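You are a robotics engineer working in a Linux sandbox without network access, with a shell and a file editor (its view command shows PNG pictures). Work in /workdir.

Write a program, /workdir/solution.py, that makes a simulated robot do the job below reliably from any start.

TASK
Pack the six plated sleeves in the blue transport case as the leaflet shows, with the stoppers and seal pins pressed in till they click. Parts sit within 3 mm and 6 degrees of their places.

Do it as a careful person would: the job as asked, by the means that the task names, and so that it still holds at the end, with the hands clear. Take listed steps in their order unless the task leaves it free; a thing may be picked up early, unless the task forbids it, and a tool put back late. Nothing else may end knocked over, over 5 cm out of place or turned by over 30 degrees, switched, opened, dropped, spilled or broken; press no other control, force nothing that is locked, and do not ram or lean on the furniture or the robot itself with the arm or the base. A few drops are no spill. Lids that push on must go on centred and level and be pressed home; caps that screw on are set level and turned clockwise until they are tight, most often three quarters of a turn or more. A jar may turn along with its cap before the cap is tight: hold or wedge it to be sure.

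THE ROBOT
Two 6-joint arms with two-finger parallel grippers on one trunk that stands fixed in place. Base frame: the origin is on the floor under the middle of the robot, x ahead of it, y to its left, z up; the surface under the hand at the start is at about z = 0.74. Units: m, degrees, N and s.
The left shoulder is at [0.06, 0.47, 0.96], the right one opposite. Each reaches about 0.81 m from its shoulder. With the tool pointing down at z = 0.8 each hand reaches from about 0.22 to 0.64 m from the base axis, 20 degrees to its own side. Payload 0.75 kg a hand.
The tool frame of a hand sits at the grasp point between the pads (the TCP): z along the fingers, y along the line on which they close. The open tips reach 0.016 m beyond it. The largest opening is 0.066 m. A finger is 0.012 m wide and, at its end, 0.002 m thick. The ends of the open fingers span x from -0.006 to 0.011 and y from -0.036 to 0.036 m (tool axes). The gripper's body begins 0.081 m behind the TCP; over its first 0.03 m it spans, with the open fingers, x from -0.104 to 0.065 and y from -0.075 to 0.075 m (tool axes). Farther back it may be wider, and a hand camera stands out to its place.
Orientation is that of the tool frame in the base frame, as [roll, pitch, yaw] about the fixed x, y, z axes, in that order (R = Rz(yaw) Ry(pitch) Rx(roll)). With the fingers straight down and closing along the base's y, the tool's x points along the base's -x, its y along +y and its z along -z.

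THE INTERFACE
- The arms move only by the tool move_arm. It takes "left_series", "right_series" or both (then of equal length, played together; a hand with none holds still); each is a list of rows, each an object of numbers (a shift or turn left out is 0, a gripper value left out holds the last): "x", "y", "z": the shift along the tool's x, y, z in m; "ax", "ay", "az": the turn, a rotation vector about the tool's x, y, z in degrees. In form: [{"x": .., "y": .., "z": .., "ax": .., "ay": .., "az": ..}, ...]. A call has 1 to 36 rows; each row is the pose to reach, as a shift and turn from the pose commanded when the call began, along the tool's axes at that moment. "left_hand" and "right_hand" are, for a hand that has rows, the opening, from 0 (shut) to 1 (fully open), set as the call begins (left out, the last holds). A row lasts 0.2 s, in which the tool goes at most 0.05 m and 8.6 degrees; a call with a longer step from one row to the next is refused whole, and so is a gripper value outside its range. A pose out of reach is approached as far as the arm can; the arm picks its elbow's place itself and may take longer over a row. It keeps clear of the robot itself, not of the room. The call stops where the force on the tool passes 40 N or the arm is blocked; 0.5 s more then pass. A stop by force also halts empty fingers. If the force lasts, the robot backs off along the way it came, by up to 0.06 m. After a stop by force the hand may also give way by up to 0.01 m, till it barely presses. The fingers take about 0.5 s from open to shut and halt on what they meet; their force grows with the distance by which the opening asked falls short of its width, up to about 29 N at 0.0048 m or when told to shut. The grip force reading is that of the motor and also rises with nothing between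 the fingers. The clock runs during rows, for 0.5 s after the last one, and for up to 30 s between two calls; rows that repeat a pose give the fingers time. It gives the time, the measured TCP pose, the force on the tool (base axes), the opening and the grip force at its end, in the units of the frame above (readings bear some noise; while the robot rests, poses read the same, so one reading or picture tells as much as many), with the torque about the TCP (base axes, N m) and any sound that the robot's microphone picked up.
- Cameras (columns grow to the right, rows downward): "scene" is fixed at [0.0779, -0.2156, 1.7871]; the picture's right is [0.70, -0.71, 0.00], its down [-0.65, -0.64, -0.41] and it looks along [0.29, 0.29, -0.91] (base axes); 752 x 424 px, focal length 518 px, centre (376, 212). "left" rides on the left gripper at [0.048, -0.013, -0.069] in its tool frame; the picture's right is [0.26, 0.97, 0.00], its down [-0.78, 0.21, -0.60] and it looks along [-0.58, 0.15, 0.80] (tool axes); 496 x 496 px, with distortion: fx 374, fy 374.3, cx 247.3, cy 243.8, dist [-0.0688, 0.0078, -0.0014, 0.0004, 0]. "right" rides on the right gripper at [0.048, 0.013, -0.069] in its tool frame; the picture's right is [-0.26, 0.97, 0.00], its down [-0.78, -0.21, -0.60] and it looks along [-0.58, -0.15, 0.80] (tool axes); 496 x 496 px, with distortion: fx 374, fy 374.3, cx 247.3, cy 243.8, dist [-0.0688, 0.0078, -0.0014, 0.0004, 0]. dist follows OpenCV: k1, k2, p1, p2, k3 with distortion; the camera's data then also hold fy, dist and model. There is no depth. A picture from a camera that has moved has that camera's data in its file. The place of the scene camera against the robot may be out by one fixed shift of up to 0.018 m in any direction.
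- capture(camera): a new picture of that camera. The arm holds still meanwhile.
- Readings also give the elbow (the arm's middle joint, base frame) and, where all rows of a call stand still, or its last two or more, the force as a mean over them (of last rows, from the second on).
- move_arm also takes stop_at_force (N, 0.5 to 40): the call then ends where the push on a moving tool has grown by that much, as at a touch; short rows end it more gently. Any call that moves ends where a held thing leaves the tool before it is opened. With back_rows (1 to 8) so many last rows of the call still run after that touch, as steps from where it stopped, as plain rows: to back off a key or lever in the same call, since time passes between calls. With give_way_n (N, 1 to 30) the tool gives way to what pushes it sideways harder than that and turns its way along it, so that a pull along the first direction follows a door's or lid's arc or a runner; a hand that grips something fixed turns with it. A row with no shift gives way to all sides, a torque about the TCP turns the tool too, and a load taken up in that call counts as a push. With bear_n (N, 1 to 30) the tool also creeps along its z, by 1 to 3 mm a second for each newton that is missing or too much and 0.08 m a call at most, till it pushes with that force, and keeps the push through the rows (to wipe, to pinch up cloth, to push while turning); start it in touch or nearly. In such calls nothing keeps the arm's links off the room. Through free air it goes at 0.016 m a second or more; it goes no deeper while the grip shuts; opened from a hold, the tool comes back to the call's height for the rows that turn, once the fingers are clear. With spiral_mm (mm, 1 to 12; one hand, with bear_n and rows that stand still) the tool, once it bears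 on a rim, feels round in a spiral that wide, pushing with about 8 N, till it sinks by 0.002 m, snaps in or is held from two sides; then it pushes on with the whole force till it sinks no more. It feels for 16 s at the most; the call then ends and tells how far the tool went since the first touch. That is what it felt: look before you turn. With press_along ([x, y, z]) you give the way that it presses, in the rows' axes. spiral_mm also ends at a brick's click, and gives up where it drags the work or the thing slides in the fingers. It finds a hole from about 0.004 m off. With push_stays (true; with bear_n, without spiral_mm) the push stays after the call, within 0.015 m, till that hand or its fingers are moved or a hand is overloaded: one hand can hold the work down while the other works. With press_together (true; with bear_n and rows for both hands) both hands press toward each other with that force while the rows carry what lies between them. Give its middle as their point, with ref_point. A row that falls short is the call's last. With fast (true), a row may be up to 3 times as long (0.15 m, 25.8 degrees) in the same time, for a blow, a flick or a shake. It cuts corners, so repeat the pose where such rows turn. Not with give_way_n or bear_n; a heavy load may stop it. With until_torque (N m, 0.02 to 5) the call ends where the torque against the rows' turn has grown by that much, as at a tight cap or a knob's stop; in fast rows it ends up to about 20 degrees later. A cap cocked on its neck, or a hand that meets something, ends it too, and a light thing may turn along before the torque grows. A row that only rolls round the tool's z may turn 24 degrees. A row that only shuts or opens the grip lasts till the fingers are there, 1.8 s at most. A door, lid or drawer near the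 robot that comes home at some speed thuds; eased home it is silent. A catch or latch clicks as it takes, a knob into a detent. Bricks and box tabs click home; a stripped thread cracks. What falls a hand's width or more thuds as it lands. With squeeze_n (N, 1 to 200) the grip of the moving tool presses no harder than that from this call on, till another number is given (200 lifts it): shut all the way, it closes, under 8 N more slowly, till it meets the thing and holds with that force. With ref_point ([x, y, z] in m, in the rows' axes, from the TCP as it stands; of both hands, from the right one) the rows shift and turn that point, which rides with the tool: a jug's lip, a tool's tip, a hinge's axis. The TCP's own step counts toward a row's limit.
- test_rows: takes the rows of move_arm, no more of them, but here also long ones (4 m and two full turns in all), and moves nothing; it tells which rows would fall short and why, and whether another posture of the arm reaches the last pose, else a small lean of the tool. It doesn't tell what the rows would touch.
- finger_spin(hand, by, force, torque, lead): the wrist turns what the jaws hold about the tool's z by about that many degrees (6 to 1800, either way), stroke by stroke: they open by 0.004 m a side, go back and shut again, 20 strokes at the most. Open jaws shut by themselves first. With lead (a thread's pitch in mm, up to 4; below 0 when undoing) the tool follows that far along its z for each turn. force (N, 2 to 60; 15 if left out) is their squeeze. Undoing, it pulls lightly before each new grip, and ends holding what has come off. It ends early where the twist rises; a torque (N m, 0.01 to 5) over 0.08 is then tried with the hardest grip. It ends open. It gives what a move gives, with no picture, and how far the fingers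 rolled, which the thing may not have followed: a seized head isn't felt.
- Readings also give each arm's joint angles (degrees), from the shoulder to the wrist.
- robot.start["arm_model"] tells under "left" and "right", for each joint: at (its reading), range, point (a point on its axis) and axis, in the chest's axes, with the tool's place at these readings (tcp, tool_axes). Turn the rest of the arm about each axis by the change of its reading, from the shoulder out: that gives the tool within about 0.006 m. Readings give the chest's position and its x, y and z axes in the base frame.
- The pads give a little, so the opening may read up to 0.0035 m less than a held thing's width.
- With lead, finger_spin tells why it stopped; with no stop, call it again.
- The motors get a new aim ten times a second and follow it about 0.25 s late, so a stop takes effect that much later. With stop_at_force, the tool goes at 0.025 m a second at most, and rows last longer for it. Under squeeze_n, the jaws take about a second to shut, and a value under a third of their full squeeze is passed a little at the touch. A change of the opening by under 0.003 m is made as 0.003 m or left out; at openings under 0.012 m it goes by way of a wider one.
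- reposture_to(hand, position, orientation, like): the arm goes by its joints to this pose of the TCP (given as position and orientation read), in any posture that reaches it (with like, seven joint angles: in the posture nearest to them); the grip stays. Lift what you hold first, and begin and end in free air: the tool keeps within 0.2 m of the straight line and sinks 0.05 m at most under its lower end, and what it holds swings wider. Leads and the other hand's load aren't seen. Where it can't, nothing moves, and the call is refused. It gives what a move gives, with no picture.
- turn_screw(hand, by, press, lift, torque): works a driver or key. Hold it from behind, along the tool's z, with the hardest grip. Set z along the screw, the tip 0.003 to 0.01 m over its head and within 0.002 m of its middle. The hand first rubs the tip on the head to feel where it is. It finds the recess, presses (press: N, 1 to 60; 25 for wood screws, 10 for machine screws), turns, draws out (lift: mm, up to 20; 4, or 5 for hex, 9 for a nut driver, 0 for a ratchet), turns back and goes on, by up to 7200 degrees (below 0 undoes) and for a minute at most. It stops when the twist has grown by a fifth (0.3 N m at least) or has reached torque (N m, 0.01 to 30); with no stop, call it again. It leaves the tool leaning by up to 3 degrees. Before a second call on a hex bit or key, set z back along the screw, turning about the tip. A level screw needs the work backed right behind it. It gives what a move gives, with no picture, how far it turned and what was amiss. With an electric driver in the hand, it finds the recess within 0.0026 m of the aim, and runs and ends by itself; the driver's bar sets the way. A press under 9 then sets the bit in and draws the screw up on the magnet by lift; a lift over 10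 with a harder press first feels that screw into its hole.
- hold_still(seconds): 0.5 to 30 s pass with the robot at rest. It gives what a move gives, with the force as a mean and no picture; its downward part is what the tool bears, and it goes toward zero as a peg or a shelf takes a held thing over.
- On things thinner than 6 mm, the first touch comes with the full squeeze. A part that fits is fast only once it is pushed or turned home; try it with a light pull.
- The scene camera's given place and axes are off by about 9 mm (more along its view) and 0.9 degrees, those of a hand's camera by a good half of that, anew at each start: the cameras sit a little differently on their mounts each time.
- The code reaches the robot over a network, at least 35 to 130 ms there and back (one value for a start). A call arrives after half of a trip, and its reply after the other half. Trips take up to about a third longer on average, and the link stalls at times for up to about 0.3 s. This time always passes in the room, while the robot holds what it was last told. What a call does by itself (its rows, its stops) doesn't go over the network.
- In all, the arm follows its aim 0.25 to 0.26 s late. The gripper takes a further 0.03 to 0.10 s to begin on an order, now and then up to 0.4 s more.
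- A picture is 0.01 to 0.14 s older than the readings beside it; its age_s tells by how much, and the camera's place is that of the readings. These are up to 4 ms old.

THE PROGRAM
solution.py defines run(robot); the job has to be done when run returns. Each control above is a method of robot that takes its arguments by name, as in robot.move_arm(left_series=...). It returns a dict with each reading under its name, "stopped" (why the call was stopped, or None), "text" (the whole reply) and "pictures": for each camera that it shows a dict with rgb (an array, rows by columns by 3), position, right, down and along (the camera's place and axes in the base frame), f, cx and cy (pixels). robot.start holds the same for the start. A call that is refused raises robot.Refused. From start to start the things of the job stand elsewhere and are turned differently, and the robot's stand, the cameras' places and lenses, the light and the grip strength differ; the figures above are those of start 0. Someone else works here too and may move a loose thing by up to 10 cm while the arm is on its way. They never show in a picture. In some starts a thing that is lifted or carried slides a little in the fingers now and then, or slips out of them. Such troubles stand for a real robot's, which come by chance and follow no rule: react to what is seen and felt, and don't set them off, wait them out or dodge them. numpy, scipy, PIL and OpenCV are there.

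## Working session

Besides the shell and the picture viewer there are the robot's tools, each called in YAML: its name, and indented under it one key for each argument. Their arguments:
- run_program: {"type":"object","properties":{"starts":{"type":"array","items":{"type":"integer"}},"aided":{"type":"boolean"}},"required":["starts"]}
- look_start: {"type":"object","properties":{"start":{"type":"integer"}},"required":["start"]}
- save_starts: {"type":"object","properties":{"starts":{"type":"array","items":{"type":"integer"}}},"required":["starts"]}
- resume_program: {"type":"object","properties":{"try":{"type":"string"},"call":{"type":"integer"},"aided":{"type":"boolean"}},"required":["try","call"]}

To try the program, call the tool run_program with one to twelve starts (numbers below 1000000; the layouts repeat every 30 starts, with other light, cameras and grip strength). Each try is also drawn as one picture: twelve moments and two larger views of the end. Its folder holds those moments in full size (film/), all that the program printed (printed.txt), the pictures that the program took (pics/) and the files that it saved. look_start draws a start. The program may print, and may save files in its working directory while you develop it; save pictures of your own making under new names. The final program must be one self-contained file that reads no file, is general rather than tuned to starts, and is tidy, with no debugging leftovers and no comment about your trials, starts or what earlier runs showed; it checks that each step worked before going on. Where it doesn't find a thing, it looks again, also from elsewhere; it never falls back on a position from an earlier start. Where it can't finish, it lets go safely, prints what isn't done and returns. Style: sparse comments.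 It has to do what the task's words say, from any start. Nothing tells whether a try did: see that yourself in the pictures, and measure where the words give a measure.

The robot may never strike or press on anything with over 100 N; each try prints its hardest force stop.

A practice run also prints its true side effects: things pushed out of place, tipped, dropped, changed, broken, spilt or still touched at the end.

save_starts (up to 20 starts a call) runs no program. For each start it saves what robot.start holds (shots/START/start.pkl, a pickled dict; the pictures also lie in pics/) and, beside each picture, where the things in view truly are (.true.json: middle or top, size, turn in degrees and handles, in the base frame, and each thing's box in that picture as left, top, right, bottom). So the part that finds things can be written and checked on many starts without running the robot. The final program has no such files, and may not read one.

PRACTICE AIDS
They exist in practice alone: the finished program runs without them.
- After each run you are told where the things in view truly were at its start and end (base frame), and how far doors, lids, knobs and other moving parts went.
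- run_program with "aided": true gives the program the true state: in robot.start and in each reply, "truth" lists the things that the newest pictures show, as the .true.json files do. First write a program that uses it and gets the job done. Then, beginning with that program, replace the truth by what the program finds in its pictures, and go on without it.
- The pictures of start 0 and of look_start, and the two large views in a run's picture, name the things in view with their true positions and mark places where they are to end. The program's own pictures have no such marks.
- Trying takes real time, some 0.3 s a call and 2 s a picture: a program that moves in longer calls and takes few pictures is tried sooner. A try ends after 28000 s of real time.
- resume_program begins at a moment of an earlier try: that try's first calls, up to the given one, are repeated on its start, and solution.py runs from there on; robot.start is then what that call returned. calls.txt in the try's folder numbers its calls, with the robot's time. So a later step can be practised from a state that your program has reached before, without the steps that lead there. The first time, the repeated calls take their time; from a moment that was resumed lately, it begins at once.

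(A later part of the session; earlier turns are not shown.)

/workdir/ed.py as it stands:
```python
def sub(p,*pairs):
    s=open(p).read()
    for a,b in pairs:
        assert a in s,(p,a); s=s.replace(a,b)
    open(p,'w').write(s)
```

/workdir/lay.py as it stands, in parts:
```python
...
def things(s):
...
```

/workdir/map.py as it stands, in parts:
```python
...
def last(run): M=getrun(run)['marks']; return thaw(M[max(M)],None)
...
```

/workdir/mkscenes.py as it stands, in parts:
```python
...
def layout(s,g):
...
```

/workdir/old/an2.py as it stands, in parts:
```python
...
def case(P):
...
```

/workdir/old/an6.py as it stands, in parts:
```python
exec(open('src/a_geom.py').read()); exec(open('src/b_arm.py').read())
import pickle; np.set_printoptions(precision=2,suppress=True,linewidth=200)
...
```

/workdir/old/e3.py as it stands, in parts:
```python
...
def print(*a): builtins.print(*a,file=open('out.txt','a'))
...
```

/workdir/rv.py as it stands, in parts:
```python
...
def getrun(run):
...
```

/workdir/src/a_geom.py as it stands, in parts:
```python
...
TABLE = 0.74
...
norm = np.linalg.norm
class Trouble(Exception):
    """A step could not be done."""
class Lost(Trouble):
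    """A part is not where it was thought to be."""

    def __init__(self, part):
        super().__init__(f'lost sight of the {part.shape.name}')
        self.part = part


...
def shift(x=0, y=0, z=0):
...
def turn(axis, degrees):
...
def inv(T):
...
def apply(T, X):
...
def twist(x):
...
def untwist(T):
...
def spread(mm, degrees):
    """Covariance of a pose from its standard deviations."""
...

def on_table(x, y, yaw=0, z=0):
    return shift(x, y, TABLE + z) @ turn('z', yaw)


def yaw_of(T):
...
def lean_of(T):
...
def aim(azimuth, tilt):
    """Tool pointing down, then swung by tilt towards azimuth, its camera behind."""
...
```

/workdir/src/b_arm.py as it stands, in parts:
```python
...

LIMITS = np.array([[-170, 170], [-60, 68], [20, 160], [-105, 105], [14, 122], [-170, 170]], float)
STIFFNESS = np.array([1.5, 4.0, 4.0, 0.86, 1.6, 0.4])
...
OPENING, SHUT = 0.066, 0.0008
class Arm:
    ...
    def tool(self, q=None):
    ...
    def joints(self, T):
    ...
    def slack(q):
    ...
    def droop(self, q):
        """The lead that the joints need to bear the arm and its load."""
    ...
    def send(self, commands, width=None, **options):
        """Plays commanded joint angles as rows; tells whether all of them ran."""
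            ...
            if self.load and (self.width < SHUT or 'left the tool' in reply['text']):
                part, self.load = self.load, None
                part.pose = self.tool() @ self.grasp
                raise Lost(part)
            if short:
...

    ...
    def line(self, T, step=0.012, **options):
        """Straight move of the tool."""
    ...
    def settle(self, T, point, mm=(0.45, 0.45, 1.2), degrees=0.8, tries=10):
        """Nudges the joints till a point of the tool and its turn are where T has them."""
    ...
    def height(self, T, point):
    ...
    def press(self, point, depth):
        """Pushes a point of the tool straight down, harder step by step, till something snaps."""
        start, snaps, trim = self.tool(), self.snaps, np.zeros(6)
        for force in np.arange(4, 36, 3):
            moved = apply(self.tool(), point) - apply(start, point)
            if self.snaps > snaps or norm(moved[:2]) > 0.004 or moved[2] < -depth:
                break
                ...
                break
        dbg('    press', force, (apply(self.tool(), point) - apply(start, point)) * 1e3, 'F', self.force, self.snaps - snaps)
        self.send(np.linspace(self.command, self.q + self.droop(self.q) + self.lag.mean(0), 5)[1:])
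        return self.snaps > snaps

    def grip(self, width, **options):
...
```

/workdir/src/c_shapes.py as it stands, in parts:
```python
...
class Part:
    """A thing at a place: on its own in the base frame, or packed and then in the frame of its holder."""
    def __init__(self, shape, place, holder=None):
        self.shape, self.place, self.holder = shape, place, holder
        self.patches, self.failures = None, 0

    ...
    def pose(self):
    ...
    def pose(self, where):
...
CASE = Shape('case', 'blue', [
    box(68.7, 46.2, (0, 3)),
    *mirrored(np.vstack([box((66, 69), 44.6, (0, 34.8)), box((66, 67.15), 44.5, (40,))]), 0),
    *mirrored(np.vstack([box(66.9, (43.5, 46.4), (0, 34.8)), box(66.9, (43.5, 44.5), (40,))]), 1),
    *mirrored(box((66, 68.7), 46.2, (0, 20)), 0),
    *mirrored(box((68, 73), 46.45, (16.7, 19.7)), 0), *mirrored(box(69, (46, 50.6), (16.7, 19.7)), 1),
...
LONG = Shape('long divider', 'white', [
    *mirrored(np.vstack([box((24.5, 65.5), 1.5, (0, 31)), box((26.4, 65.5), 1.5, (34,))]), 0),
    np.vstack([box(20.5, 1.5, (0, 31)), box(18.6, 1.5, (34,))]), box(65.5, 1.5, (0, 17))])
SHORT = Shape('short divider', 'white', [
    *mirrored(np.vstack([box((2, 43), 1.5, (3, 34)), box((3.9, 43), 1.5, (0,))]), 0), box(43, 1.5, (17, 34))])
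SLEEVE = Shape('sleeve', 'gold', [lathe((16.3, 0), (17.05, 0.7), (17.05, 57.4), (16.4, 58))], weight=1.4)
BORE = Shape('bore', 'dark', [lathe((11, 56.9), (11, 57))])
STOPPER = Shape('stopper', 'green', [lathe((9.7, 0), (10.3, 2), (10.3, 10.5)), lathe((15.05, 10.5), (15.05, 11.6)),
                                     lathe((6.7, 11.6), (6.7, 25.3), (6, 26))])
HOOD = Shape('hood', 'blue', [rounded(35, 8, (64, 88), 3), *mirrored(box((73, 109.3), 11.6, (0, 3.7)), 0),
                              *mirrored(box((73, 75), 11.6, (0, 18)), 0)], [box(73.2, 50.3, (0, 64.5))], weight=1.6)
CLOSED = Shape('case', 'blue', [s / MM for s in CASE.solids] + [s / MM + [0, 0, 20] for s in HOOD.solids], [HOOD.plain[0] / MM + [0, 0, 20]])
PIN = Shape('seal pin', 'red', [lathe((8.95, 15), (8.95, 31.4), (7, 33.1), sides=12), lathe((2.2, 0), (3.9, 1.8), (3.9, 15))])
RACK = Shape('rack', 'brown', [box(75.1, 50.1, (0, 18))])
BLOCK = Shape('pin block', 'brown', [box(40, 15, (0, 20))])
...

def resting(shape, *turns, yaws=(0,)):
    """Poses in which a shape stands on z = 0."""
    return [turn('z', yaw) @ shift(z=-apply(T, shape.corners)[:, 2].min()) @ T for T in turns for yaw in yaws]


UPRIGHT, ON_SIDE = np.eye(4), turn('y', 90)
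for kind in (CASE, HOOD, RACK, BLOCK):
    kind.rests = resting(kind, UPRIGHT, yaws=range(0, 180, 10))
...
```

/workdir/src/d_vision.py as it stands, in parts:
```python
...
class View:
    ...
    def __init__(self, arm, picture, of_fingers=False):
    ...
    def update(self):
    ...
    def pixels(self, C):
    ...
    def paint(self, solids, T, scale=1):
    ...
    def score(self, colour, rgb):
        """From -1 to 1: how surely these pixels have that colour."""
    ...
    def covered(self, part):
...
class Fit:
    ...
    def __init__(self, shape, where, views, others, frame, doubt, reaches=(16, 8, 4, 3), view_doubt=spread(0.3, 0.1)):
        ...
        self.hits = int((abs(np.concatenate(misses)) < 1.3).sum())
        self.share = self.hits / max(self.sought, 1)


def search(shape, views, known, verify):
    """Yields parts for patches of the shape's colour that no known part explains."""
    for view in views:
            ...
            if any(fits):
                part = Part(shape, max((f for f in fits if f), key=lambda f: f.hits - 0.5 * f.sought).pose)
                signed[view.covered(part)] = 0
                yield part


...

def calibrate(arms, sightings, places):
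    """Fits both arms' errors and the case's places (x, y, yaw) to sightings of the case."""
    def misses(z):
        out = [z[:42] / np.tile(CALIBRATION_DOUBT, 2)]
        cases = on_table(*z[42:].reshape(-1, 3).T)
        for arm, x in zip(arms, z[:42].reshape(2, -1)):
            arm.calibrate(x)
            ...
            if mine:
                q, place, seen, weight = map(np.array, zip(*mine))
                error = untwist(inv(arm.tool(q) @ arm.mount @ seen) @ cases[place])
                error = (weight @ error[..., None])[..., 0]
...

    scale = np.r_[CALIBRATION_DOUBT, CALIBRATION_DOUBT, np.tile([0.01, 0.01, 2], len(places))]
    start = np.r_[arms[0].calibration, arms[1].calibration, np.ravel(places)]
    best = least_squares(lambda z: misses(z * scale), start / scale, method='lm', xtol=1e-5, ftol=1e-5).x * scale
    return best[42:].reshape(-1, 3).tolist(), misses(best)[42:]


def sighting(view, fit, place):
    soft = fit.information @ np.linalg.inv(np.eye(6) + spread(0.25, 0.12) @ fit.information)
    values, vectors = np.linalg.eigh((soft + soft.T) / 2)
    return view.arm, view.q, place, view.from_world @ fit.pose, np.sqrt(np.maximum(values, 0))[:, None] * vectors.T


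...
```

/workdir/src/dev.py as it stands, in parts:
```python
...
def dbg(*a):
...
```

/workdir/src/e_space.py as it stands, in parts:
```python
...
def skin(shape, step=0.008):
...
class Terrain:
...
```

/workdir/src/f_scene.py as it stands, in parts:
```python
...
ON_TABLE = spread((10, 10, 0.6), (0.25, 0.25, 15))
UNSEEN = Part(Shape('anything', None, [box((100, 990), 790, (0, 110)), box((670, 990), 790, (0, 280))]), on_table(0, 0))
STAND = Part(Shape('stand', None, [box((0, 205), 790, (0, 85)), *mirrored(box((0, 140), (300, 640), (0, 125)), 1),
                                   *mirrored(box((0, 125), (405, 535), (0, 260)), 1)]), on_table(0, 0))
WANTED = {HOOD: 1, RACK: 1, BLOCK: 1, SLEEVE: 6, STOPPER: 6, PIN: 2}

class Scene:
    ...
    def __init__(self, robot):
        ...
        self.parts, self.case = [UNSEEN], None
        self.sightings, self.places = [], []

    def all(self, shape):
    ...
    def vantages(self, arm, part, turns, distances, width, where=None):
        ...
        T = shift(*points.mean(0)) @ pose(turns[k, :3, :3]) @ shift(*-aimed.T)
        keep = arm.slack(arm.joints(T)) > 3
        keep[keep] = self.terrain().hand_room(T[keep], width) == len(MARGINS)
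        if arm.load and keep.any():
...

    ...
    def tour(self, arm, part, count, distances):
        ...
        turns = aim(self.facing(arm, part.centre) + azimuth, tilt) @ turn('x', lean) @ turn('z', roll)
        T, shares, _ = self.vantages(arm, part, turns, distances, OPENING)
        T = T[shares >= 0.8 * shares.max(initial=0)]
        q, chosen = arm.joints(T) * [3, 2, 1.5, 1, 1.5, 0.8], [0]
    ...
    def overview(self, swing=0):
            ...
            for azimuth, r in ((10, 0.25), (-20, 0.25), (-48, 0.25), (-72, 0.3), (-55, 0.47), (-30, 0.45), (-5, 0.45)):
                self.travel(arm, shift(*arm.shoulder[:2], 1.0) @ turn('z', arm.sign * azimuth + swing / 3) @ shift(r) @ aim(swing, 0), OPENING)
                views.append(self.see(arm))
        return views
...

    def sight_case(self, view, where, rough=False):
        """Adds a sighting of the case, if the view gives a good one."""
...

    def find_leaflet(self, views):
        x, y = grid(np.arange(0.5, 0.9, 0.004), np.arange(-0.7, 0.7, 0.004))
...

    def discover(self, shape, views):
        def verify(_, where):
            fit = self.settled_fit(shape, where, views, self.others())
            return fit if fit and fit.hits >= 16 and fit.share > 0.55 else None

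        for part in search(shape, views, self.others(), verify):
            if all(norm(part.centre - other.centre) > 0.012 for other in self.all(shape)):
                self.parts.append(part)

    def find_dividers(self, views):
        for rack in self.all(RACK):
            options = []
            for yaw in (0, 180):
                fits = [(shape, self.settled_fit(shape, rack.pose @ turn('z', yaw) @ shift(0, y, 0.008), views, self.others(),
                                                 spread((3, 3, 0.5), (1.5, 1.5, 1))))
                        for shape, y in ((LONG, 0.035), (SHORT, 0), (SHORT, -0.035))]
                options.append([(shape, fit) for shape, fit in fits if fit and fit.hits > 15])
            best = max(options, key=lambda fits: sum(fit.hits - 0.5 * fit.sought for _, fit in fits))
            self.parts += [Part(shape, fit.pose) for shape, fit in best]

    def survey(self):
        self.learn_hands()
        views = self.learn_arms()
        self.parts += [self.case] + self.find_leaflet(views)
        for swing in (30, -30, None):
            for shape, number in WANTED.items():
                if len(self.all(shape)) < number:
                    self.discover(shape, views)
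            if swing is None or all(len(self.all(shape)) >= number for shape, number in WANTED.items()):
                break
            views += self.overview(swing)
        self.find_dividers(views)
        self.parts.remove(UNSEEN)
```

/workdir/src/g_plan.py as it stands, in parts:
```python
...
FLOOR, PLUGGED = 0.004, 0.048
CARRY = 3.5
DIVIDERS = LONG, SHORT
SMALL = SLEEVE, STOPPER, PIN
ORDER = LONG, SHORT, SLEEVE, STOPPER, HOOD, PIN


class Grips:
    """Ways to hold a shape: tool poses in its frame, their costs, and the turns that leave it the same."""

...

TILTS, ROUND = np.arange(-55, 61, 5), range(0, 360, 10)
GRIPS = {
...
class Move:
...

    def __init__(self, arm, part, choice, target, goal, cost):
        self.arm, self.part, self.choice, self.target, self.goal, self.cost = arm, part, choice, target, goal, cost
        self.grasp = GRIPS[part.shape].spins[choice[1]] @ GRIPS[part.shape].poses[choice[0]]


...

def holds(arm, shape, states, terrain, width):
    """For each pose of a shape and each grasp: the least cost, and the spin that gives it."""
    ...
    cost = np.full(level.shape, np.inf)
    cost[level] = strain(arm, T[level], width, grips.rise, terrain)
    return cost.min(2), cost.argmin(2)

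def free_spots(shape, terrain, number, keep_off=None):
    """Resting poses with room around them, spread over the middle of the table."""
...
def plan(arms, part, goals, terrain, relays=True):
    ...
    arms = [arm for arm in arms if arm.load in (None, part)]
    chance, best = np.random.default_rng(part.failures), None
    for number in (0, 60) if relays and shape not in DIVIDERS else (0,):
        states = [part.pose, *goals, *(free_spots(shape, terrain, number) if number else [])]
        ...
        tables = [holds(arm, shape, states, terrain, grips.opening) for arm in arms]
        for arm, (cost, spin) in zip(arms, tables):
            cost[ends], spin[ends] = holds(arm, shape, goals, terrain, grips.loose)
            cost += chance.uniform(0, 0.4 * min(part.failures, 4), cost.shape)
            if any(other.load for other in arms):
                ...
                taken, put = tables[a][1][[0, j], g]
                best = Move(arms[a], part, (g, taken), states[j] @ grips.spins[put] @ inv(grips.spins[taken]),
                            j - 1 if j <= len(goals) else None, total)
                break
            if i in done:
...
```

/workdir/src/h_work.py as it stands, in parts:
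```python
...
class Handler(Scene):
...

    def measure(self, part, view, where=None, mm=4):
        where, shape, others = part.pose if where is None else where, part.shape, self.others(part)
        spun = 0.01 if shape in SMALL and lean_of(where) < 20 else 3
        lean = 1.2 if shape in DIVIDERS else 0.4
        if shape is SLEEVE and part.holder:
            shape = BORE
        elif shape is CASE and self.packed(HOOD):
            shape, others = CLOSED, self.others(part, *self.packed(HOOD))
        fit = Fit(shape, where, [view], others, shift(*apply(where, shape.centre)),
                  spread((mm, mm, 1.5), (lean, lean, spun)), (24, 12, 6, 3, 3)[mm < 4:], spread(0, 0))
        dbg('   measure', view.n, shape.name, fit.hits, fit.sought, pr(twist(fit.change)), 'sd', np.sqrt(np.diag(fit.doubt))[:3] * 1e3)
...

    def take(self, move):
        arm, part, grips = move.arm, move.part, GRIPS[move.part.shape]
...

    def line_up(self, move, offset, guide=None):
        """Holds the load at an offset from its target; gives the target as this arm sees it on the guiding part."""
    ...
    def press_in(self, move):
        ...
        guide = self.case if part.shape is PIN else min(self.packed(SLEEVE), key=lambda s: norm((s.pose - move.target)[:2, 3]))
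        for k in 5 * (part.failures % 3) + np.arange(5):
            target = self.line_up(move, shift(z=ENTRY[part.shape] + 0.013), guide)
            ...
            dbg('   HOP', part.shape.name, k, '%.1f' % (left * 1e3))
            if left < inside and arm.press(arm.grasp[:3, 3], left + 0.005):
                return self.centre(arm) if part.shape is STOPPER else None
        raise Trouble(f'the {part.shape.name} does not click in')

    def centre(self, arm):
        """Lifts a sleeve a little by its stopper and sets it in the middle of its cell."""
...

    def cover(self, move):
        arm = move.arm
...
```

```bash
cd /workdir && cat > t27.py <<'E'
from map import *
import mkscenes,rv
for run in ['21_0','21_1','21_3','21_8','23_2','23_4','23_5','23_7','23_9','23_11','23_12']:
    D=getrun(run); s=int(run.split('_')[1]); P,T=mkscenes.layout(s,vars(rv))
    t0={}
    # first time each truth thing is seen away from every start place of its kind
    st=[(t['name'],np.array(t['centre'])) for t in T]; seen=set()
    first=min(D['marks'])
    for l in D['log']:
        tr=l[2].get('truth') or []; tr=tr['things'] if isinstance(tr,dict) else tr
        for t in tr:
            c=np.array(t['centre']); d=min([norm((c-p)[:2]) for n,p in st if n==t['name']] or [0])
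            if d>.004 and (l[3]=='' or l[3]<=first+5) and t['name'] not in seen:
                seen.add(t['name']); print(run,'call',l[3],'t',l[2].get('time_s'),t['name'],c,'moved %.0f'%(d*1e3),'first mark',first)
print([ (t['name'],t['centre']) for t in T])
E
python3 t27.py; grep -h "TRUE green" runs/023_*/out.txt | awk '{print}' | tail -3; python3 - <<'E'
import glob,re,numpy as np
for f in sorted(glob.glob('/workdir/runs/023*/out.txt')):
    L=[l for l in open(f) if 'TRUE green' in l][-6:]
    out=[]
    for l in L:
        x=np.array(re.search(r'\[(.*?)\]',l)[1].split(),float); out.append(np.hypot((x[0]+22.5)%45-22.5,abs(x[1])-22.5).round(1))
    print(f.split('/')[-2],out)
E
```

```text
21_1 call 49 t None green stopper [ 0.41 -0.21  0.75] moved 62 first mark 106
21_3 call 12 t None green stopper [ 0.37 -0.23  0.75] moved 75 first mark 107
23_2 call 8 t None green stopper [ 0.35 -0.19  0.75] moved 111 first mark 109
23_4 call 6 t None green stopper [ 0.57 -0.19  0.75] moved 84 first mark 107
23_5 call 43 t None green stopper [0.41 0.08 0.75] moved 148 first mark 106
23_12 call 43 t None green stopper [0.41 0.09 0.75] moved 114 first mark 108
[('transport case', [0.5, 0.13, 0.76]), ('long divider', [0.583, 0.408, 0.765]), ('short divider', [0.513, 0.417, 0.765]), ('short divider', [0.548, 0.412, 0.765]), ('plated sleeve', [0.356, 0.306, 0.769]), ('plated sleeve', [0.742, 0.372, 0.769]), ('plated sleeve', [0.352, 0.231, 0.769]), ('plated sleeve', [0.343, 0.553, 0.769]), ('plated sleeve', [0.411, -0.055, 0.769]), ('plated sleeve', [0.585, 0.255, 0.769]), ('clear hood', [0.554, -0.141, 0.784]), ('green stopper', [0.616, 0.107, 0.753]), ('green stopper', [0.431, -0.153, 0.753]), ('green stopper', [0.334, -0.089, 0.753]), ('green stopper', [0.301, 0.053, 0.753]), ('green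 stopper', [0.367, -0.174, 0.753])]
   TRUE green stopper [-45.24 -22.59  45.  ] 131.0 [0.792, 0.818]
   TRUE green stopper [ 45.81 -22.41  45.  ] 110.0 [0.792, 0.818]
   TRUE green stopper [-44.85  23.45  45.  ] 124.0 [0.792, 0.818]
023_start11 [np.float64(1.9), np.float64(0.5), np.float64(0.9), np.float64(0.9), np.float64(3.3), np.float64(1.9)]
023_start12 [np.float64(3.4), np.float64(1.1), np.float64(0.5), np.float64(2.5), np.float64(1.1), np.float64(0.5)]
023_start2 [np.float64(0.7), np.float64(1.4), np.float64(2.1), np.float64(0.8), np.float64(0.7), np.float64(2.3)]
023_start4 [np.float64(2.5), np.float64(0.5), np.float64(0.5), np.float64(0.5), np.float64(0.5), np.float64(0.5)]
023_start5 [np.float64(0.8), np.float64(2.8), np.float64(2.0), np.float64(0.7), np.float64(1.6), np.float64(0.7)]
023_start7 [np.float64(1.4), np.float64(4.3), np.float64(0.7), np.float64(0.7), np.float64(0.8), np.float64(1.4)]
023_start9 [np.float64(1.0), np.float64(0.6), np.float64(0.6), np.float64(0.3), np.float64(0.8), np.float64(1.0)]
```

```bash
cd /workdir && python3 - <<'E'
import glob,re,numpy as np
np.set_printoptions(precision=1,suppress=True)
for s in (7,12,11,5):
    print('--',s); cur={}; out=''
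    for l in open('/workdir/runs/023_start%d/out.txt'%s):
        if l.startswith('== call'):
            if 'centre' in out: print(out,'|',*['%s:%s'%(k,v) for k,v in sorted(cur.items())])
            out=l.split()[2]; cur={}
        if 'centre [' in l or 'SEAT' in l: out+=' '+' '.join(l.split())[:34]
        if 'tilt' in l and 'goal' in l: out+=' '+l.split()[0]+' t'+l.split()[-1]
        if 'TRUE green' in l:
            x=np.array(re.search(r'\[(.*?)\]',l)[1].split(),float); k=(int(round(x[0]/45)),int(np.sign(x[1])))
            if abs(x[1])<40 and abs(x[0])<60: cur['%+d%+d'%k]=x[:2]-[k[0]*45,k[1]*22.5]
E
```

```text
-- 7
412 left t10 centre [-1. -0.2 0.13] SEAT [ 45.2 22.1 52.1 0.1 0. -69.9 | +1+1:[ 0.6 -1.3]
449 left t15 centre [-1.65 1.52 -1.53] SEAT [ -2.2 19.3 52.1 -0.1 -0. -59 | +0+1:[-2.3 -3.6]
489 right t30 centre [-0.24 -1.86 0.56] SEAT [ -44.8 22. 51.8 0.1 -0.1 -10 | +0+1:[-2.3 -3.6] -1+1:[-0.6 -0.6]
531 right t40 centre [-0.45 -1.19 1.13] SEAT [-43.6 -23.8 52.2 -0.1 -0.1 1 | +0+1:[-2.3 -3.6] -1+1:[-0.6 -0.6] -1-1:[ 0.6 -1.7]
579 left t25 centre [-1.44 0.46 0.26] SEAT [ 45.2 -23.5 51.9 -0.1 0. -80 | +0+1:[-2.3 -3.6] +1+1:[ 0.6 -1.3] +1-1:[-0.2 -1.4] -1+1:[-0.6 -0.6] -1-1:[ 0.5 -0.7]
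643 left t25 centre [-0.4 0.02 0.32] SEAT [ -1. -22.9 51.9 -0.1 0.1 -50 | +0+1:[-2.3 -3.6] +0-1:[-0.4 -0.6] +1-1:[-0.2 -1.4] -1+1:[ 0.4 -0.6] -1-1:[ 0.5 -0.7]
-- 12
458 left t5 centre [ 0.54 -0.25 -0.11] |
493 left t10 centre [-2.57 1.45 -0.68] SEAT [ -1.1 20.9 51.6 -0. -0. -40. | +0-1:[0.7 2.5]
526 left t10 centre [ 0.92 -1.97 0.17] SEAT [ 45.8 -22.8 51.8 -0. -0. -29 | +0-1:[0.6 1.5] -1+1:[-0.6  1.3]
564 left t25 centre [ 0.31 0.95 -0.86] SEAT [-47.3 21.5 51.8 -0. 0.1 -69. | +0-1:[1.  1.5] +1-1:[3.  1.5] -1+1:[-1.   0.5]
626 left t20 centre [ 1.68 -1.32 0.05] SEAT [ -0.2 -21.6 52.4 -0.1 -0. -4 | +0+1:[ 0.  -0.5] +0-1:[1.  1.5] +1-1:[3.  1.5] -1+1:[-1.   0.5]
686 left t25 centre [ 0.99 -0.75 -0.92] SEAT [-45.9 -22.1 51.9 -0. 0. -79. | +0+1:[ 0.  -0.5] +1+1:[ 0.  -0.5] +1-1:[2.  1.5] -1+1:[-1.   0.5]
-- 11
452 right t10 centre [-2.3 -2.47 -1. ] SEAT [-43.3 19.7 52.3 0. 0. -89.4] | +1-1:[-1.8  2.8]
493 left t25 centre [-0.74 1.66 0.13] SEAT [ -2. 22.3 52.1 -0.1 -0. -129 | +0-1:[1.9 0.1] +1-1:[-1.8  2.8]
537 right t20 centre [-0.98 -1.05 -0.23] SEAT [-45.1 -22.8 51.9 -0.1 -0.1 - | +0-1:[1.9 0.1] +1+1:[-0.1 -0. ] +1-1:[-1.8  2.8]
583 right t20 centre [-0.8 -0.86 -1.12] SEAT [ 46.5 21.4 51.6 0.1 -0. -149 | +0-1:[1.9 0.1] +1+1:[ 0.9 -0.3] +1-1:[-1.8  2.8] -1-1:[-0.9  0.3]
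624 right t35 centre [-1.33 0.38 -0.25] SEAT [ -0.6 -22.4 52.2 0.1 -0.1 -7 | +0-1:[1.9 0.1] +1+1:[ 0.9 -0.3] +1-1:[-1.8  2.8] -1-1:[-0.9  0.3]
672 left t40 centre [ 0.69 0.18 -0.15] SEAT [ 44.4 -22.4 52.4 -0. -0. -49 | +0-1:[1.9 0.1] +1+1:[ 0.9 -0.3] +1-1:[-1.8  2.8] -1+1:[ 0.4 -0.3] -1-1:[-0.9  0.3]
-- 5
470 left t15 centre [ 0.07 0.05 -0.11] SEAT [ 45.2 21.9 51.3 -0.1 -0. -60 |
506 right t20 centre [-0.83 0.22 0.66] SEAT [-44.8 23. 52.3 -0.1 -0.1 -70 | +1+1:[ 1.2 -0.5] -1+1:[0.6 0.4]
542 right t20 centre [-1.03 -0.29 -0.46] SEAT [-43.2 -22.8 51.5 0. -0. -70. | +1+1:[ 1.2 -0.5] -1+1:[0.6 0.4] -1-1:[ 1.6 -0.3]
583 right t35 centre [-1.4 -3.05 0.44] SEAT [ 1.9 23. 52.1 0.1 -0. -160.3 | +0+1:[2.6 0.9] +1+1:[0.7 0.4] -1+1:[0.6 0.4] -1-1:[ 1.6 -0.3]
625 right t35 centre [-1.57 -2.03 -0.28] SEAT [ 0.9 -23.3 52.3 0.1 -0. -169 | +0+1:[2.6 0.9] +0-1:[ 1.8 -0.7] +1+1:[0.7 0.4] -1+1:[0.6 0.4] -1-1:[ 1.6 -0.3]
666 right t45 centre [-1.17 0.79 0.35] SEAT [ 43.8 -22.3 52. -0. 0. 150.2 | +0+1:[2.6 0.9] +0-1:[ 1.8 -0.7] +1-1:[-0.6 -0.4] -1+1:[0.6 0.4] -1-1:[ 1.6 -0.3]
```

```bash
cd /workdir && cp -r src old/src_023 && python3 - <<'E'
from lay import things
import collections
print(collections.Counter((t['name'],t.get('tilt')) for s in range(30) for t in things(s)))
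E
cat > t28.py <<'E'
from map import *
for run in ['23_2','23_4','23_5','23_7','23_9','23_11','23_12']:
    S=last(run); _,m=calibrate(S.arms,S.sightings,S.places); r=norm(m.reshape(-1,6),axis=1); print(run,len(r),np.percentile(r,[25,50,75,90,100]))
    # what a move of the case in mid-tour would look like
    for d,k in((.01,6),(.03,18),(.005,10)):
        S=last(run); sg=[(a,q,p,(inv(a.tool(q)@a.mount)@shift(d)@a.tool(q)@a.mount@seen if i>=k else seen),w) for i,(a,q,p,seen,w) in enumerate(S.sightings)]
        _,m=calibrate(S.arms,sg,S.places); r=norm(m.reshape(-1,6),axis=1); print('     ',d,k,np.percentile(r,[25,50,75,90,100]))
E
python3 t28.py; grep -h "HOP stop" runs/023*/out.txt | awk '{printf "%s ",$4}'
```

```text
Counter({('plated sleeve', 0): 180, ('green stopper', 0): 150, ('short divider', 0): 60, ('transport case', 0): 30, ('long divider', 0): 30, ('clear hood', 0): 30})
23_2 29 [1.22 1.37 1.94 2.23 3.83]
      0.01 6 [ 1.72  2.34  5.82  7.92 11.53]
      0.03 18 [ 4.58  8.91 13.47 15.95 18.41]
      0.005 10 [1.48 1.8  2.29 2.67 8.28]
23_4 30 [1.43 1.93 2.5  3.1  5.26]
      0.01 6 [ 1.69  3.19  6.78 10.42 11.79]
      0.03 18 [ 3.14  7.75 15.38 17.97 21.35]
      0.005 10 [1.69 2.52 3.91 6.06 8.58]
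23_5 28 [1.37 1.79 2.36 3.26 4.14]
      0.01 6 [ 1.59  2.98  5.63  8.35 11.25]
      0.03 18 [ 3.7   7.23 12.05 17.07 19.63]
      0.005 10 [1.59 2.28 3.24 4.54 8.5 ]
23_7 30 [1.67 2.4  3.13 3.38 4.29]
      0.01 6 [ 1.72  4.14  6.53  7.96 10.84]
      0.03 18 [ 4.67  6.96 14.05 17.16 18.77]
      0.005 10 [1.69 2.96 3.77 4.56 9.1 ]
23_9 28 [1.5  1.9  2.81 3.8  7.22]
      0.01 6 [1.53 2.44 6.9  8.09 8.9 ]
      0.03 18 [ 5.51  7.62 14.37 16.39 20.51]
      0.005 10 [1.49 2.15 3.07 3.86 7.04]
23_11 27 [1.23 1.63 2.44 3.57 4.02]
      0.01 6 [ 1.39  4.54  7.37  9.55 11.28]
      0.03 18 [ 3.36  7.   14.82 18.63 23.05]
      0.005 10 [1.39 3.13 4.04 5.08 8.99]
23_12 30 [1.55 2.1  2.92 4.07 5.07]
      0.01 6 [ 1.85  4.22  6.6   8.76 10.49]
      0.03 18 [ 4.99  8.45 14.22 15.83 18.55]
      0.005 10 [1.83 2.93 4.03 5.09 8.23]
1.4 1.9 1.4 1.3 2.3 1.7 2.7 2.9 2.4 1.5 1.5 1.6 2.2 1.4 1.4 2.9 1.8 2.7 1.5 2.2 1.9 2.5 2.4 2.2 2.7 2.2 1.4 2.0 1.8 2.8 2.4 2.6 1.7 2.1 2.1 2.1 2.1 2.3 1.9 2.6 1.9 2.6 
```

```bash
cd /workdir && python3 - <<'E'
from ed import sub
sub('src/b_arm.py',
("LIMITS = np.array([[-170, 170], [-60, 68], [20, 160], [-105, 105], [14, 122], [-170, 170]], float)",
 "LIMITS = np.array([[-170, 170], [-60, 70], [20, 160], [-105, 105], [7, 122], [-170, 170]], float)"),
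("""                part, self.load = self.load, None
                part.pose = self.tool() @ self.grasp
                raise Lost(part)""","""                part, self.load = self.load, None
                part.pose = self.tool() @ self.grasp
                raise Lost(part, dropped=True)"""),
("""        self.send(np.linspace(self.command, self.q + self.droop(self.q) + self.lag.mean(0), 5)[1:])
        return self.snaps > snaps
""","""        self.send(np.linspace(self.command, self.q + self.droop(self.q) + self.lag.mean(0), 5)[1:])
"""),
)
sub('src/a_geom.py',
("""    def __init__(self, part):
        super().__init__(f'lost sight of the {part.shape.name}')
        self.part = part
""","""    def __init__(self, part, dropped=False):
        super().__init__(f'the {part.shape.name} slipped from the hand' if dropped else f'lost sight of the {part.shape.name}')
        self.part, self.dropped = part, dropped
"""),
("def on_table(","""def about(point, degrees):
    \"\"\"A turn round the vertical through a point.\"\"\"
    return pose(p=point) @ turn('z', degrees) @ pose(p=-np.asarray(point))


def on_table("""))
sub('src/c_shapes.py',
("self.patches, self.failures = None, 0","self.patches, self.failures, self.merit = None, 0, 0"),
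("for kind in (CASE, HOOD, RACK, BLOCK):","for kind in (CASE, CLOSED, HOOD, RACK, BLOCK):"))
sub('src/d_vision.py',
("""        self.share = self.hits / max(self.sought, 1)
""","""        self.share, self.merit = self.hits / max(self.sought, 1), self.hits - 0.5 * self.sought
"""),
('"""Yields parts for patches','"""Yields fits for patches'),
("""                part = Part(shape, max((f for f in fits if f), key=lambda f: f.hits - 0.5 * f.sought).pose)
                signed[view.covered(part)] = 0
                yield part
""","""                best = max((fit for fit in fits if fit), key=lambda fit: fit.merit)
                signed[view.covered(Part(shape, best.pose))] = 0
                yield best
"""),
("    return best[42:].reshape(-1, 3).tolist(), misses(best)[42:]","    return best[42:], norm(misses(best)[42:].reshape(-1, 6), axis=1)"),
("""def calibrate(arms, sightings, places):
    \"\"\"Fits both arms' errors and the case's places (x, y, yaw) to sightings of the case.\"\"\"""",
 """def calibrate(arms, sightings, place):
    \"\"\"Fits both arms' errors and the case's place (x, y, yaw) to sightings of it; gives the place and the misses.\"\"\""""),
("        cases = on_table(*z[42:].reshape(-1, 3).T)\n",""),
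("q, place, seen, weight = map","q, seen, weight = map"),
("@ cases[place])","@ on_table(*z[42:]))"),
("np.tile([0.01, 0.01, 2], len(places))]","0.01, 0.01, 2]"),
("np.ravel(places)]","place]"),
("def sighting(view, fit, place):","def sighting(view, fit):"),
("return view.arm, view.q, place, view","return view.arm, view.q, view"),
)
sub('src/f_scene.py',
("WANTED = {HOOD: 1, RACK: 1, BLOCK: 1, SLEEVE: 6, STOPPER: 6, PIN: 2}","WANTED = {HOOD: 1, RACK: 1, BLOCK: 1, SLEEVE: 6, STOPPER: 6, PIN: 2, LONG: 1, SHORT: 2}"),
("        self.sightings, self.places = [], []\n","        self.sightings = []\n"),
("        keep = arm.slack(arm.joints(T)) > 3\n","        q = arm.joints(T)\n        keep = (arm.slack(q) > 4) & (q[:, 4] > 17)\n"),
("        T, shares, _ = self.vantages(arm, part, turns, distances, OPENING)\n","        T, shares, _ = self.vantages(arm, part, turns, distances, arm.width)\n"),
("""                self.travel(arm, shift(*arm.shoulder[:2], 1.0) @ turn('z', arm.sign * azimuth + swing / 3) @ shift(r) @ aim(swing, 0), OPENING)
""","""                T = shift(*arm.shoulder[:2], 1.0) @ turn('z', arm.sign * azimuth + swing / 3) @ shift(r) @ aim(swing, 0)
                self.travel(arm, T, None if arm.load else OPENING)
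"""))
s=open('src/f_scene.py').read(); s=s[:s.index('    def sight_case')]+'''    def sight_case(self, view, rough=False):
        """Adds a sighting of the case, if the view gives a good one."""
        where = self.case.pose
        if rough:
            signed = (view.score('blue', view.image) * view.free)[::2, ::2].astype(np.float32)
            uv = view.pixels(apply(view.from_world @ where, CASE.solids[0].mean(0)))
            guess = view.guess(CASE, pose(where[:3, :3]), uv, view.paint(CASE.solids, view.from_world @ where, 2).sum(), signed)
            where = guess[1] if guess else where
        fit = Fit(CASE, where, [view], [], where, spread(15, 4), (20, 10, 5, 3, 3), spread(0, 0))
        if fit.hits > 70 and fit.share > 0.7:
            self.sightings.append(sighting(view, fit))
            return fit

    def recalibrate(self, views):
        place, misses = calibrate(self.arms, self.sightings, [*self.case.pose[:2, 3], yaw_of(self.case.pose)])
        self.case.pose = on_table(*place)
        for view in views:
            view.update()
        return misses

    def learn_arms(self, views):
        """Calibrates the arms on the case; tells whether all sightings agree, as they do if it stood still."""
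        def verify(view, where):
            fit = Fit(CASE, where, [view], [], where, spread((20, 20, 12), (3, 3, 10)), (20, 10, 5, 3))
            return fit if fit.hits > 90 and fit.share > 0.7 and abs(fit.pose[2, 3] - TABLE) < 0.04 else None

        found = next(search(CASE, views, [], verify), None)
        if found is None:
            return False
        self.case, self.sightings = Part(CASE, on_table(*found.pose[:2, 3], yaw_of(found.pose))), []
        for arm in self.arms[::-1]:
            for view in self.tour(arm, self.case, 12, (0.24, 0.28, 0.33)):
                if self.sight_case(view, rough=True) and len(self.sightings) % 4 == 0:
                    self.recalibrate([])
            if sum(s[0] is arm for s in self.sightings) < 5:
                return False
        self.recalibrate(views)
        for view in views:
            self.sight_case(view)
        return np.percentile(self.recalibrate(views), 90) < 6

'''+s[s.index('    def find_leaflet'):s.index('    def discover')]+'''    def discover(self, shape, views):
        """Adds the parts of a shape that are still missing and that the views show on the table."""
        known, found = self.others(), []

        def rivals(where):
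            return [part for part in found if norm(part.centre - apply(where, shape.centre)) < 0.022]

        def verify(_, where):
            fit = self.settled_fit(shape, where, views, known + [part for part in found if part not in rivals(where)])
            return fit if fit and fit.hits >= 16 and fit.share > 0.55 else None

        for fit in search(shape, views, known, verify):
            part, beaten = Part(shape, fit.pose), rivals(fit.pose)
            part.merit = fit.merit
            if all(rival.merit < part.merit for rival in beaten) and all(norm(part.centre - old.centre) > 0.015 for old in self.all(shape)):
                found = [other for other in found if other not in beaten] + [part]
        self.parts += sorted(found, key=lambda part: -part.merit)[:self.lacking(shape)]

    def find_dividers(self, views):
        """Dividers are too thin to be searched for; they are tried in the slots of the rack."""
        for rack in self.all(RACK):
            options = []
            for yaw in (0, 180):
                options.append([])
                for shape, slots in ((LONG, (0.035,)), (SHORT, (0, -0.035))):
                    places = [rack.pose @ turn('z', yaw) @ shift(0, y, 0.008) for y in slots]
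                    fits = [self.settled_fit(shape, where, views, self.others(), IN_RACK) for where in places
                            if all(norm((part.pose - where)[:2, 3]) > 0.02 for part in self.loose(shape))]
                    fits = sorted((fit for fit in fits if fit and fit.hits > 15 and fit.share > 0.3), key=lambda fit: -fit.merit)
                    options[-1] += [(shape, fit) for fit in fits[:self.lacking(shape)]]
            best = max(options, key=lambda fits: sum(fit.hits - 0.3 * fit.sought for _, fit in fits))
            dbg('   dividers', [[(f.hits, f.sought) for _, f in o] for o in options])
            self.parts += [Part(shape, fit.pose) for shape, fit in best]

    def lacking(self, shape):
        return WANTED[shape] - len(self.all(shape))

    def take_stock(self, views):
        """Looks for whatever is missing; tells whether all is there."""
        for shape in WANTED:
            if self.lacking(shape) and shape not in DIVIDERS:
                self.discover(shape, views)
        if any(map(self.lacking, DIVIDERS)):
            self.find_dividers(views)
        return not any(map(self.lacking, WANTED))

    def survey(self):
        self.learn_hands()
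        for swing in (0, 30, -30, 0):
            views = self.overview(swing)
            if self.learn_arms(views):
                break
            dbg('TROUBLE calibration')
        else:
            raise Trouble('the cameras do not make out the case')
        self.parts += [self.case] + self.find_leaflet(views)
        for swing in (30, -30):
            if self.take_stock(views):
                break
            views += self.overview(swing)
        else:
            self.take_stock(views)
        self.parts.remove(UNSEEN)
'''
s=s.replace("UNSEEN = Part(","IN_RACK = spread((3, 3, 0.5), (1.5, 1.5, 1))\nUNSEEN = Part(")
open('src/f_scene.py','w').write(s)

sub('src/g_plan.py',
("TILTS, ROUND = np.arange(-55, 61, 5), range(0, 360, 10)","TILTS, ROUND = np.r_[-55:50:5, 47.5:61:2.5], range(0, 360, 10)"),
("""    def __init__(self, arm, part, choice, target, goal, cost):
        self.arm, self.part, self.choice, self.target, self.goal, self.cost = arm, part, choice, target, goal, cost
        self.grasp = GRIPS[part.shape].spins[choice[1]] @ GRIPS[part.shape].poses[choice[0]]
""","""    def __init__(self, arm, part, choice, skew, target, goal, cost):
        self.arm, self.part, self.choice, self.skew = arm, part, choice, skew
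        self.target, self.goal, self.cost = target, goal, cost
        self.grasp = GRIPS[part.shape].spins[choice[1]] @ GRIPS[part.shape].poses[choice[0]]
        self.opening = opening(part.shape, skew)

    def reach(self, where):
        \"\"\"The pose of the tool for taking the part from a pose.\"\"\"
        return skewed(where @ self.grasp, self.skew)


def skewed(T, degrees):
    return about(apply(T, TIP), degrees) @ T if degrees else T


def opening(shape, skew):
    return min(GRIPS[shape].opening + abs(skew) * 0.0008, OPENING)
"""),
("def holds(arm, shape, states, terrain, width):","def holds(arm, shape, states, terrain, width, skew=0):"),
("strain(arm, T[level], width,","strain(arm, skewed(T[level], skew), width,"),
("def free_spots(",'''def pickups(arm, part, terrain):
    """For each grasp: the least cost of taking a part, the spin and the skew.

    Fingers that close askew turn the part into line, which helps where it lies too far for a square grasp.
    """
    shape, tables = part.shape, []
    skews = np.array(SKEWS if shape is HOOD or lean_of(part.pose) > 45 else [0])
    for skew in skews:
        cost, spin = holds(arm, shape, [part.pose], terrain, opening(shape, skew), skew)
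        if skew:
            swept = shift(z=0.003) @ about(part.centre, [skew / 2, skew]) @ part.pose
            cost += 3 + abs(skew) / 8 + 4 * (terrain.room(swept, skin(shape)).min() < 2)
        tables.append((cost[0], spin[0]))
    cost, spin = np.swapaxes(tables, 0, 1)
    best = cost.argmin(0), np.arange(cost.shape[1])
    return cost[best], spin[best].astype(int), skews[best[0]]


def free_spots('''),
("CARRY = 3.5\n","CARRY = 3.5\nSKEWS = 0, -7, 7, -14, 14, -21, 21, -28, 28, -35, 35\n"),
("""    chance, best = np.random.default_rng(part.failures), None
""","""    picks = [pickups(arm, part, terrain) for arm in arms]
    chance, best = np.random.default_rng(part.failures), None
"""),
("""        for arm, (cost, spin) in zip(arms, tables):
            cost[ends], spin[ends] = holds(arm, shape, goals, terrain, grips.loose)
""","""        for arm, (cost, spin), pick in zip(arms, tables, picks):
            cost[0], spin[0] = pick[:2]
            cost[ends], spin[ends] = holds(arm, shape, goals, terrain, grips.loose)
"""),
("""                best = Move(arms[a], part, (g, taken), states[j] @ grips.spins[put] @ inv(grips.spins[taken]),
                            j - 1 if j <= len(goals) else None, total)
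""","""                target = states[j] @ grips.spins[put] @ inv(grips.spins[taken])
                best = Move(arms[a], part, (g, taken), picks[a][2][g], target, j - 1 if j <= len(goals) else None, total)
"""),
("DIVIDERS = LONG, SHORT\nSMALL = SLEEVE, STOPPER, PIN\nORDER = LONG, SHORT, SLEEVE, STOPPER, HOOD, PIN\n",""),
)
sub('src/c_shapes.py',("\n\ndef resting(","\nDIVIDERS = LONG, SHORT\nSMALL = SLEEVE, STOPPER, PIN\nORDER = LONG, SHORT, SLEEVE, STOPPER, HOOD, PIN\n\n\ndef resting("))
E
grep -n "rise\|relays" src/*.py | head -20
```

```text
src/b_arm.py:53:        rise = np.arctan2(r, w[..., 2]) - np.arctan2(b * np.sin(bend), a + b * np.cos(bend))
src/b_arm.py:54:        q1, q2, q3 = np.degrees([np.arctan2(w[..., 1], w[..., 0]), rise, bend])
src/b_arm.py:226:    """n or a few more fractions that rise gently from 0 to 1."""
src/g_plan.py:14:    def __init__(self, ways, spins, width, opening, rise):
src/g_plan.py:18:        self.width, self.loose, self.opening, self.rise = np.array([width, width + 10, opening, rise]) * MM
src/g_plan.py:70:def strain(arm, T, width, rise, terrain):
src/g_plan.py:75:    reached = (arm.slack(q) > 2) & (arm.slack(arm.joints(shift(z=rise) @ T[ok])) > 0)
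src/g_plan.py:89:    cost[level] = strain(arm, skewed(T[level], skew), width, grips.rise, terrain)
src/g_plan.py:121:def plan(arms, part, goals, terrain, relays=True):
src/g_plan.py:127:    for number in (0, 60) if relays and shape not in DIVIDERS else (0,):
src/h_work.py:149:        def leaning(inward, z, rise=0.007):
src/h_work.py:150:            return shift(side * (half - inward), 0, z) @ turn('y', side * np.degrees(rise / 2 / half)) @ shift(-side * half)
```

```bash
cd /workdir && python3 - <<'E'
from ed import sub
s=open('src/h_work.py').read()
a,b=s.index('    def take(self'),s.index('    def line_up')
s=s[:a]+'''    def reach_for(self, move):
        """Brings the open fingers round a part; gives the part's pose as this arm sees it."""
        arm, part = move.arm, move.part
        self.locate(part, self.look_at(arm, part, move.reach(part.pose), move.opening))
        above = apply(part.pose, part.shape.corners)[:, 2].max() - apply(part.pose @ move.grasp, TIP)[2] + 0.016
        self.travel(arm, shift(z=above) @ move.reach(part.pose), move.opening)
        seen = self.locate(part, self.see(arm))
        T = move.reach(seen)
        arm.settle(shift(z=above - 0.007) @ T, TIP, (1.2, 1.2, 2.5), 1.2, 4)
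        arm.line(shift(z=0.001) @ T, 0.006)
        if arm.height(T, TIP) > 0.007:
            raise Lost(part)
        arm.settle(T, TIP, (0.8, 0.8, 1), 1, 5)
        return seen

    @staticmethod
    def close_on(move, seen):
        arm, part, T = move.arm, move.part, move.reach(seen)
        arm.grip(0)
        dbg('   gripped', arm.width, 'skew', move.skew, pr(inv(T @ shift(*TIP)) @ arm.tool() @ shift(*TIP)), 'q', arm.q)
        if abs(arm.width - GRIPS[part.shape].width) > 0.004 or arm.width < SHUT:
            arm.grip(move.opening)
            raise Lost(part)
        # The pads centre the part between them and square it up; the rest of the offset stays.
        offset = untwist(shift(*-TIP) @ inv(arm.tool()) @ T @ shift(*TIP)) * [1, 0, 1, 0, 1, 0]
        arm.grasp = shift(*TIP) @ twist(offset) @ shift(*-TIP) @ inv(move.grasp)
        arm.load, arm.choice = part, move.choice
        part.holder, part.place = None, arm.tool() @ arm.grasp

    def take(self, move):
        arm = move.arm
        self.close_on(move, self.reach_for(move))
        arm.line(shift(z=0.03) @ arm.tool(), 0.006)
        self.check_grasp(arm, self.see(arm))

    def drag(self, move, place, foot=0):
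        """Shifts a part a little, barely lifted, to a place; what it stands on lies foot below it."""
        arm, part, holder = move.arm, move.part, move.part.holder
        seen = self.reach_for(move)
        target = seen @ inv(part.place) @ place
        self.close_on(move, seen)
        self.bring(arm, shift(z=0.004) @ seen)
        self.bring(arm, shift(z=0.003) @ target, learn=False)
        arm.settle(shift(z=0.002) @ target @ inv(arm.grasp), apply(arm.grasp, [0, 0, -foot]), (0.4, 0.4, 1), 0.6)
        self.release(arm, holder)

'''+s[b:]
a,b=s.index('    def centre(self'),s.index('    def cover')
s=s[:a]+s[b:]
open('src/h_work.py','w').write(s)
sub('src/h_work.py',
("""            if left < inside and arm.press(arm.grasp[:3, 3], left + 0.005):
                return self.centre(arm) if part.shape is STOPPER else None
""","""            if left < inside:
                arm.press(arm.grasp[:3, 3], left + 0.005)
            if arm.snaps:
                return
"""),
("        for k in 5 * (part.failures % 3)","        arm.snaps = 0\n        for k in 5 * (part.failures % 3)"),
("""    def measure(self, part, view, where=None, mm=4):
        where, shape, others = part.pose if where is None else where, part.shape, self.others(part)
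        spun = 0.01 if shape in SMALL and lean_of(where) < 20 else 3
        lean = 1.2 if shape in DIVIDERS else 0.4
        if shape is SLEEVE and part.holder:
            shape = BORE
        elif shape is CASE and self.packed(HOOD):
            shape, others = CLOSED, self.others(part, *self.packed(HOOD))
""","""    def looks(self, part):
        \"\"\"The shape by which a part shows best, and the parts that may hide it.\"\"\"
        if part is self.case and self.packed(HOOD):
            return CLOSED, self.others(part, *self.packed(HOOD))
        if part.shape is SLEEVE and part.holder:
            return BORE, self.others(part)
        return part.shape, self.others(part)

    def measure(self, part, view, where):
        shape, others = self.looks(part)
        spun = 0.01 if part.shape in SMALL and lean_of(where) < 20 else 3
        lean = 1.2 if shape in DIVIDERS else 0.4
"""),
("spread((mm, mm, 1.5), (lean, lean, spun)), (24, 12, 6, 3, 3)[mm < 4:], spread(0, 0))","spread((4, 4, 1.5), (lean, lean, spun)), (24, 12, 6, 3, 3), spread(0, 0))"),
)
sub('src/b_arm.py',
("start, snaps, trim = self.tool(), self.snaps, np.zeros(6)","start, trim = self.tool(), np.zeros(6)"),
("if self.snaps > snaps or norm","if self.snaps or norm"),("self.force, self.snaps - snaps)","self.force, self.snaps)"))
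E
```

```text
(no output)
```

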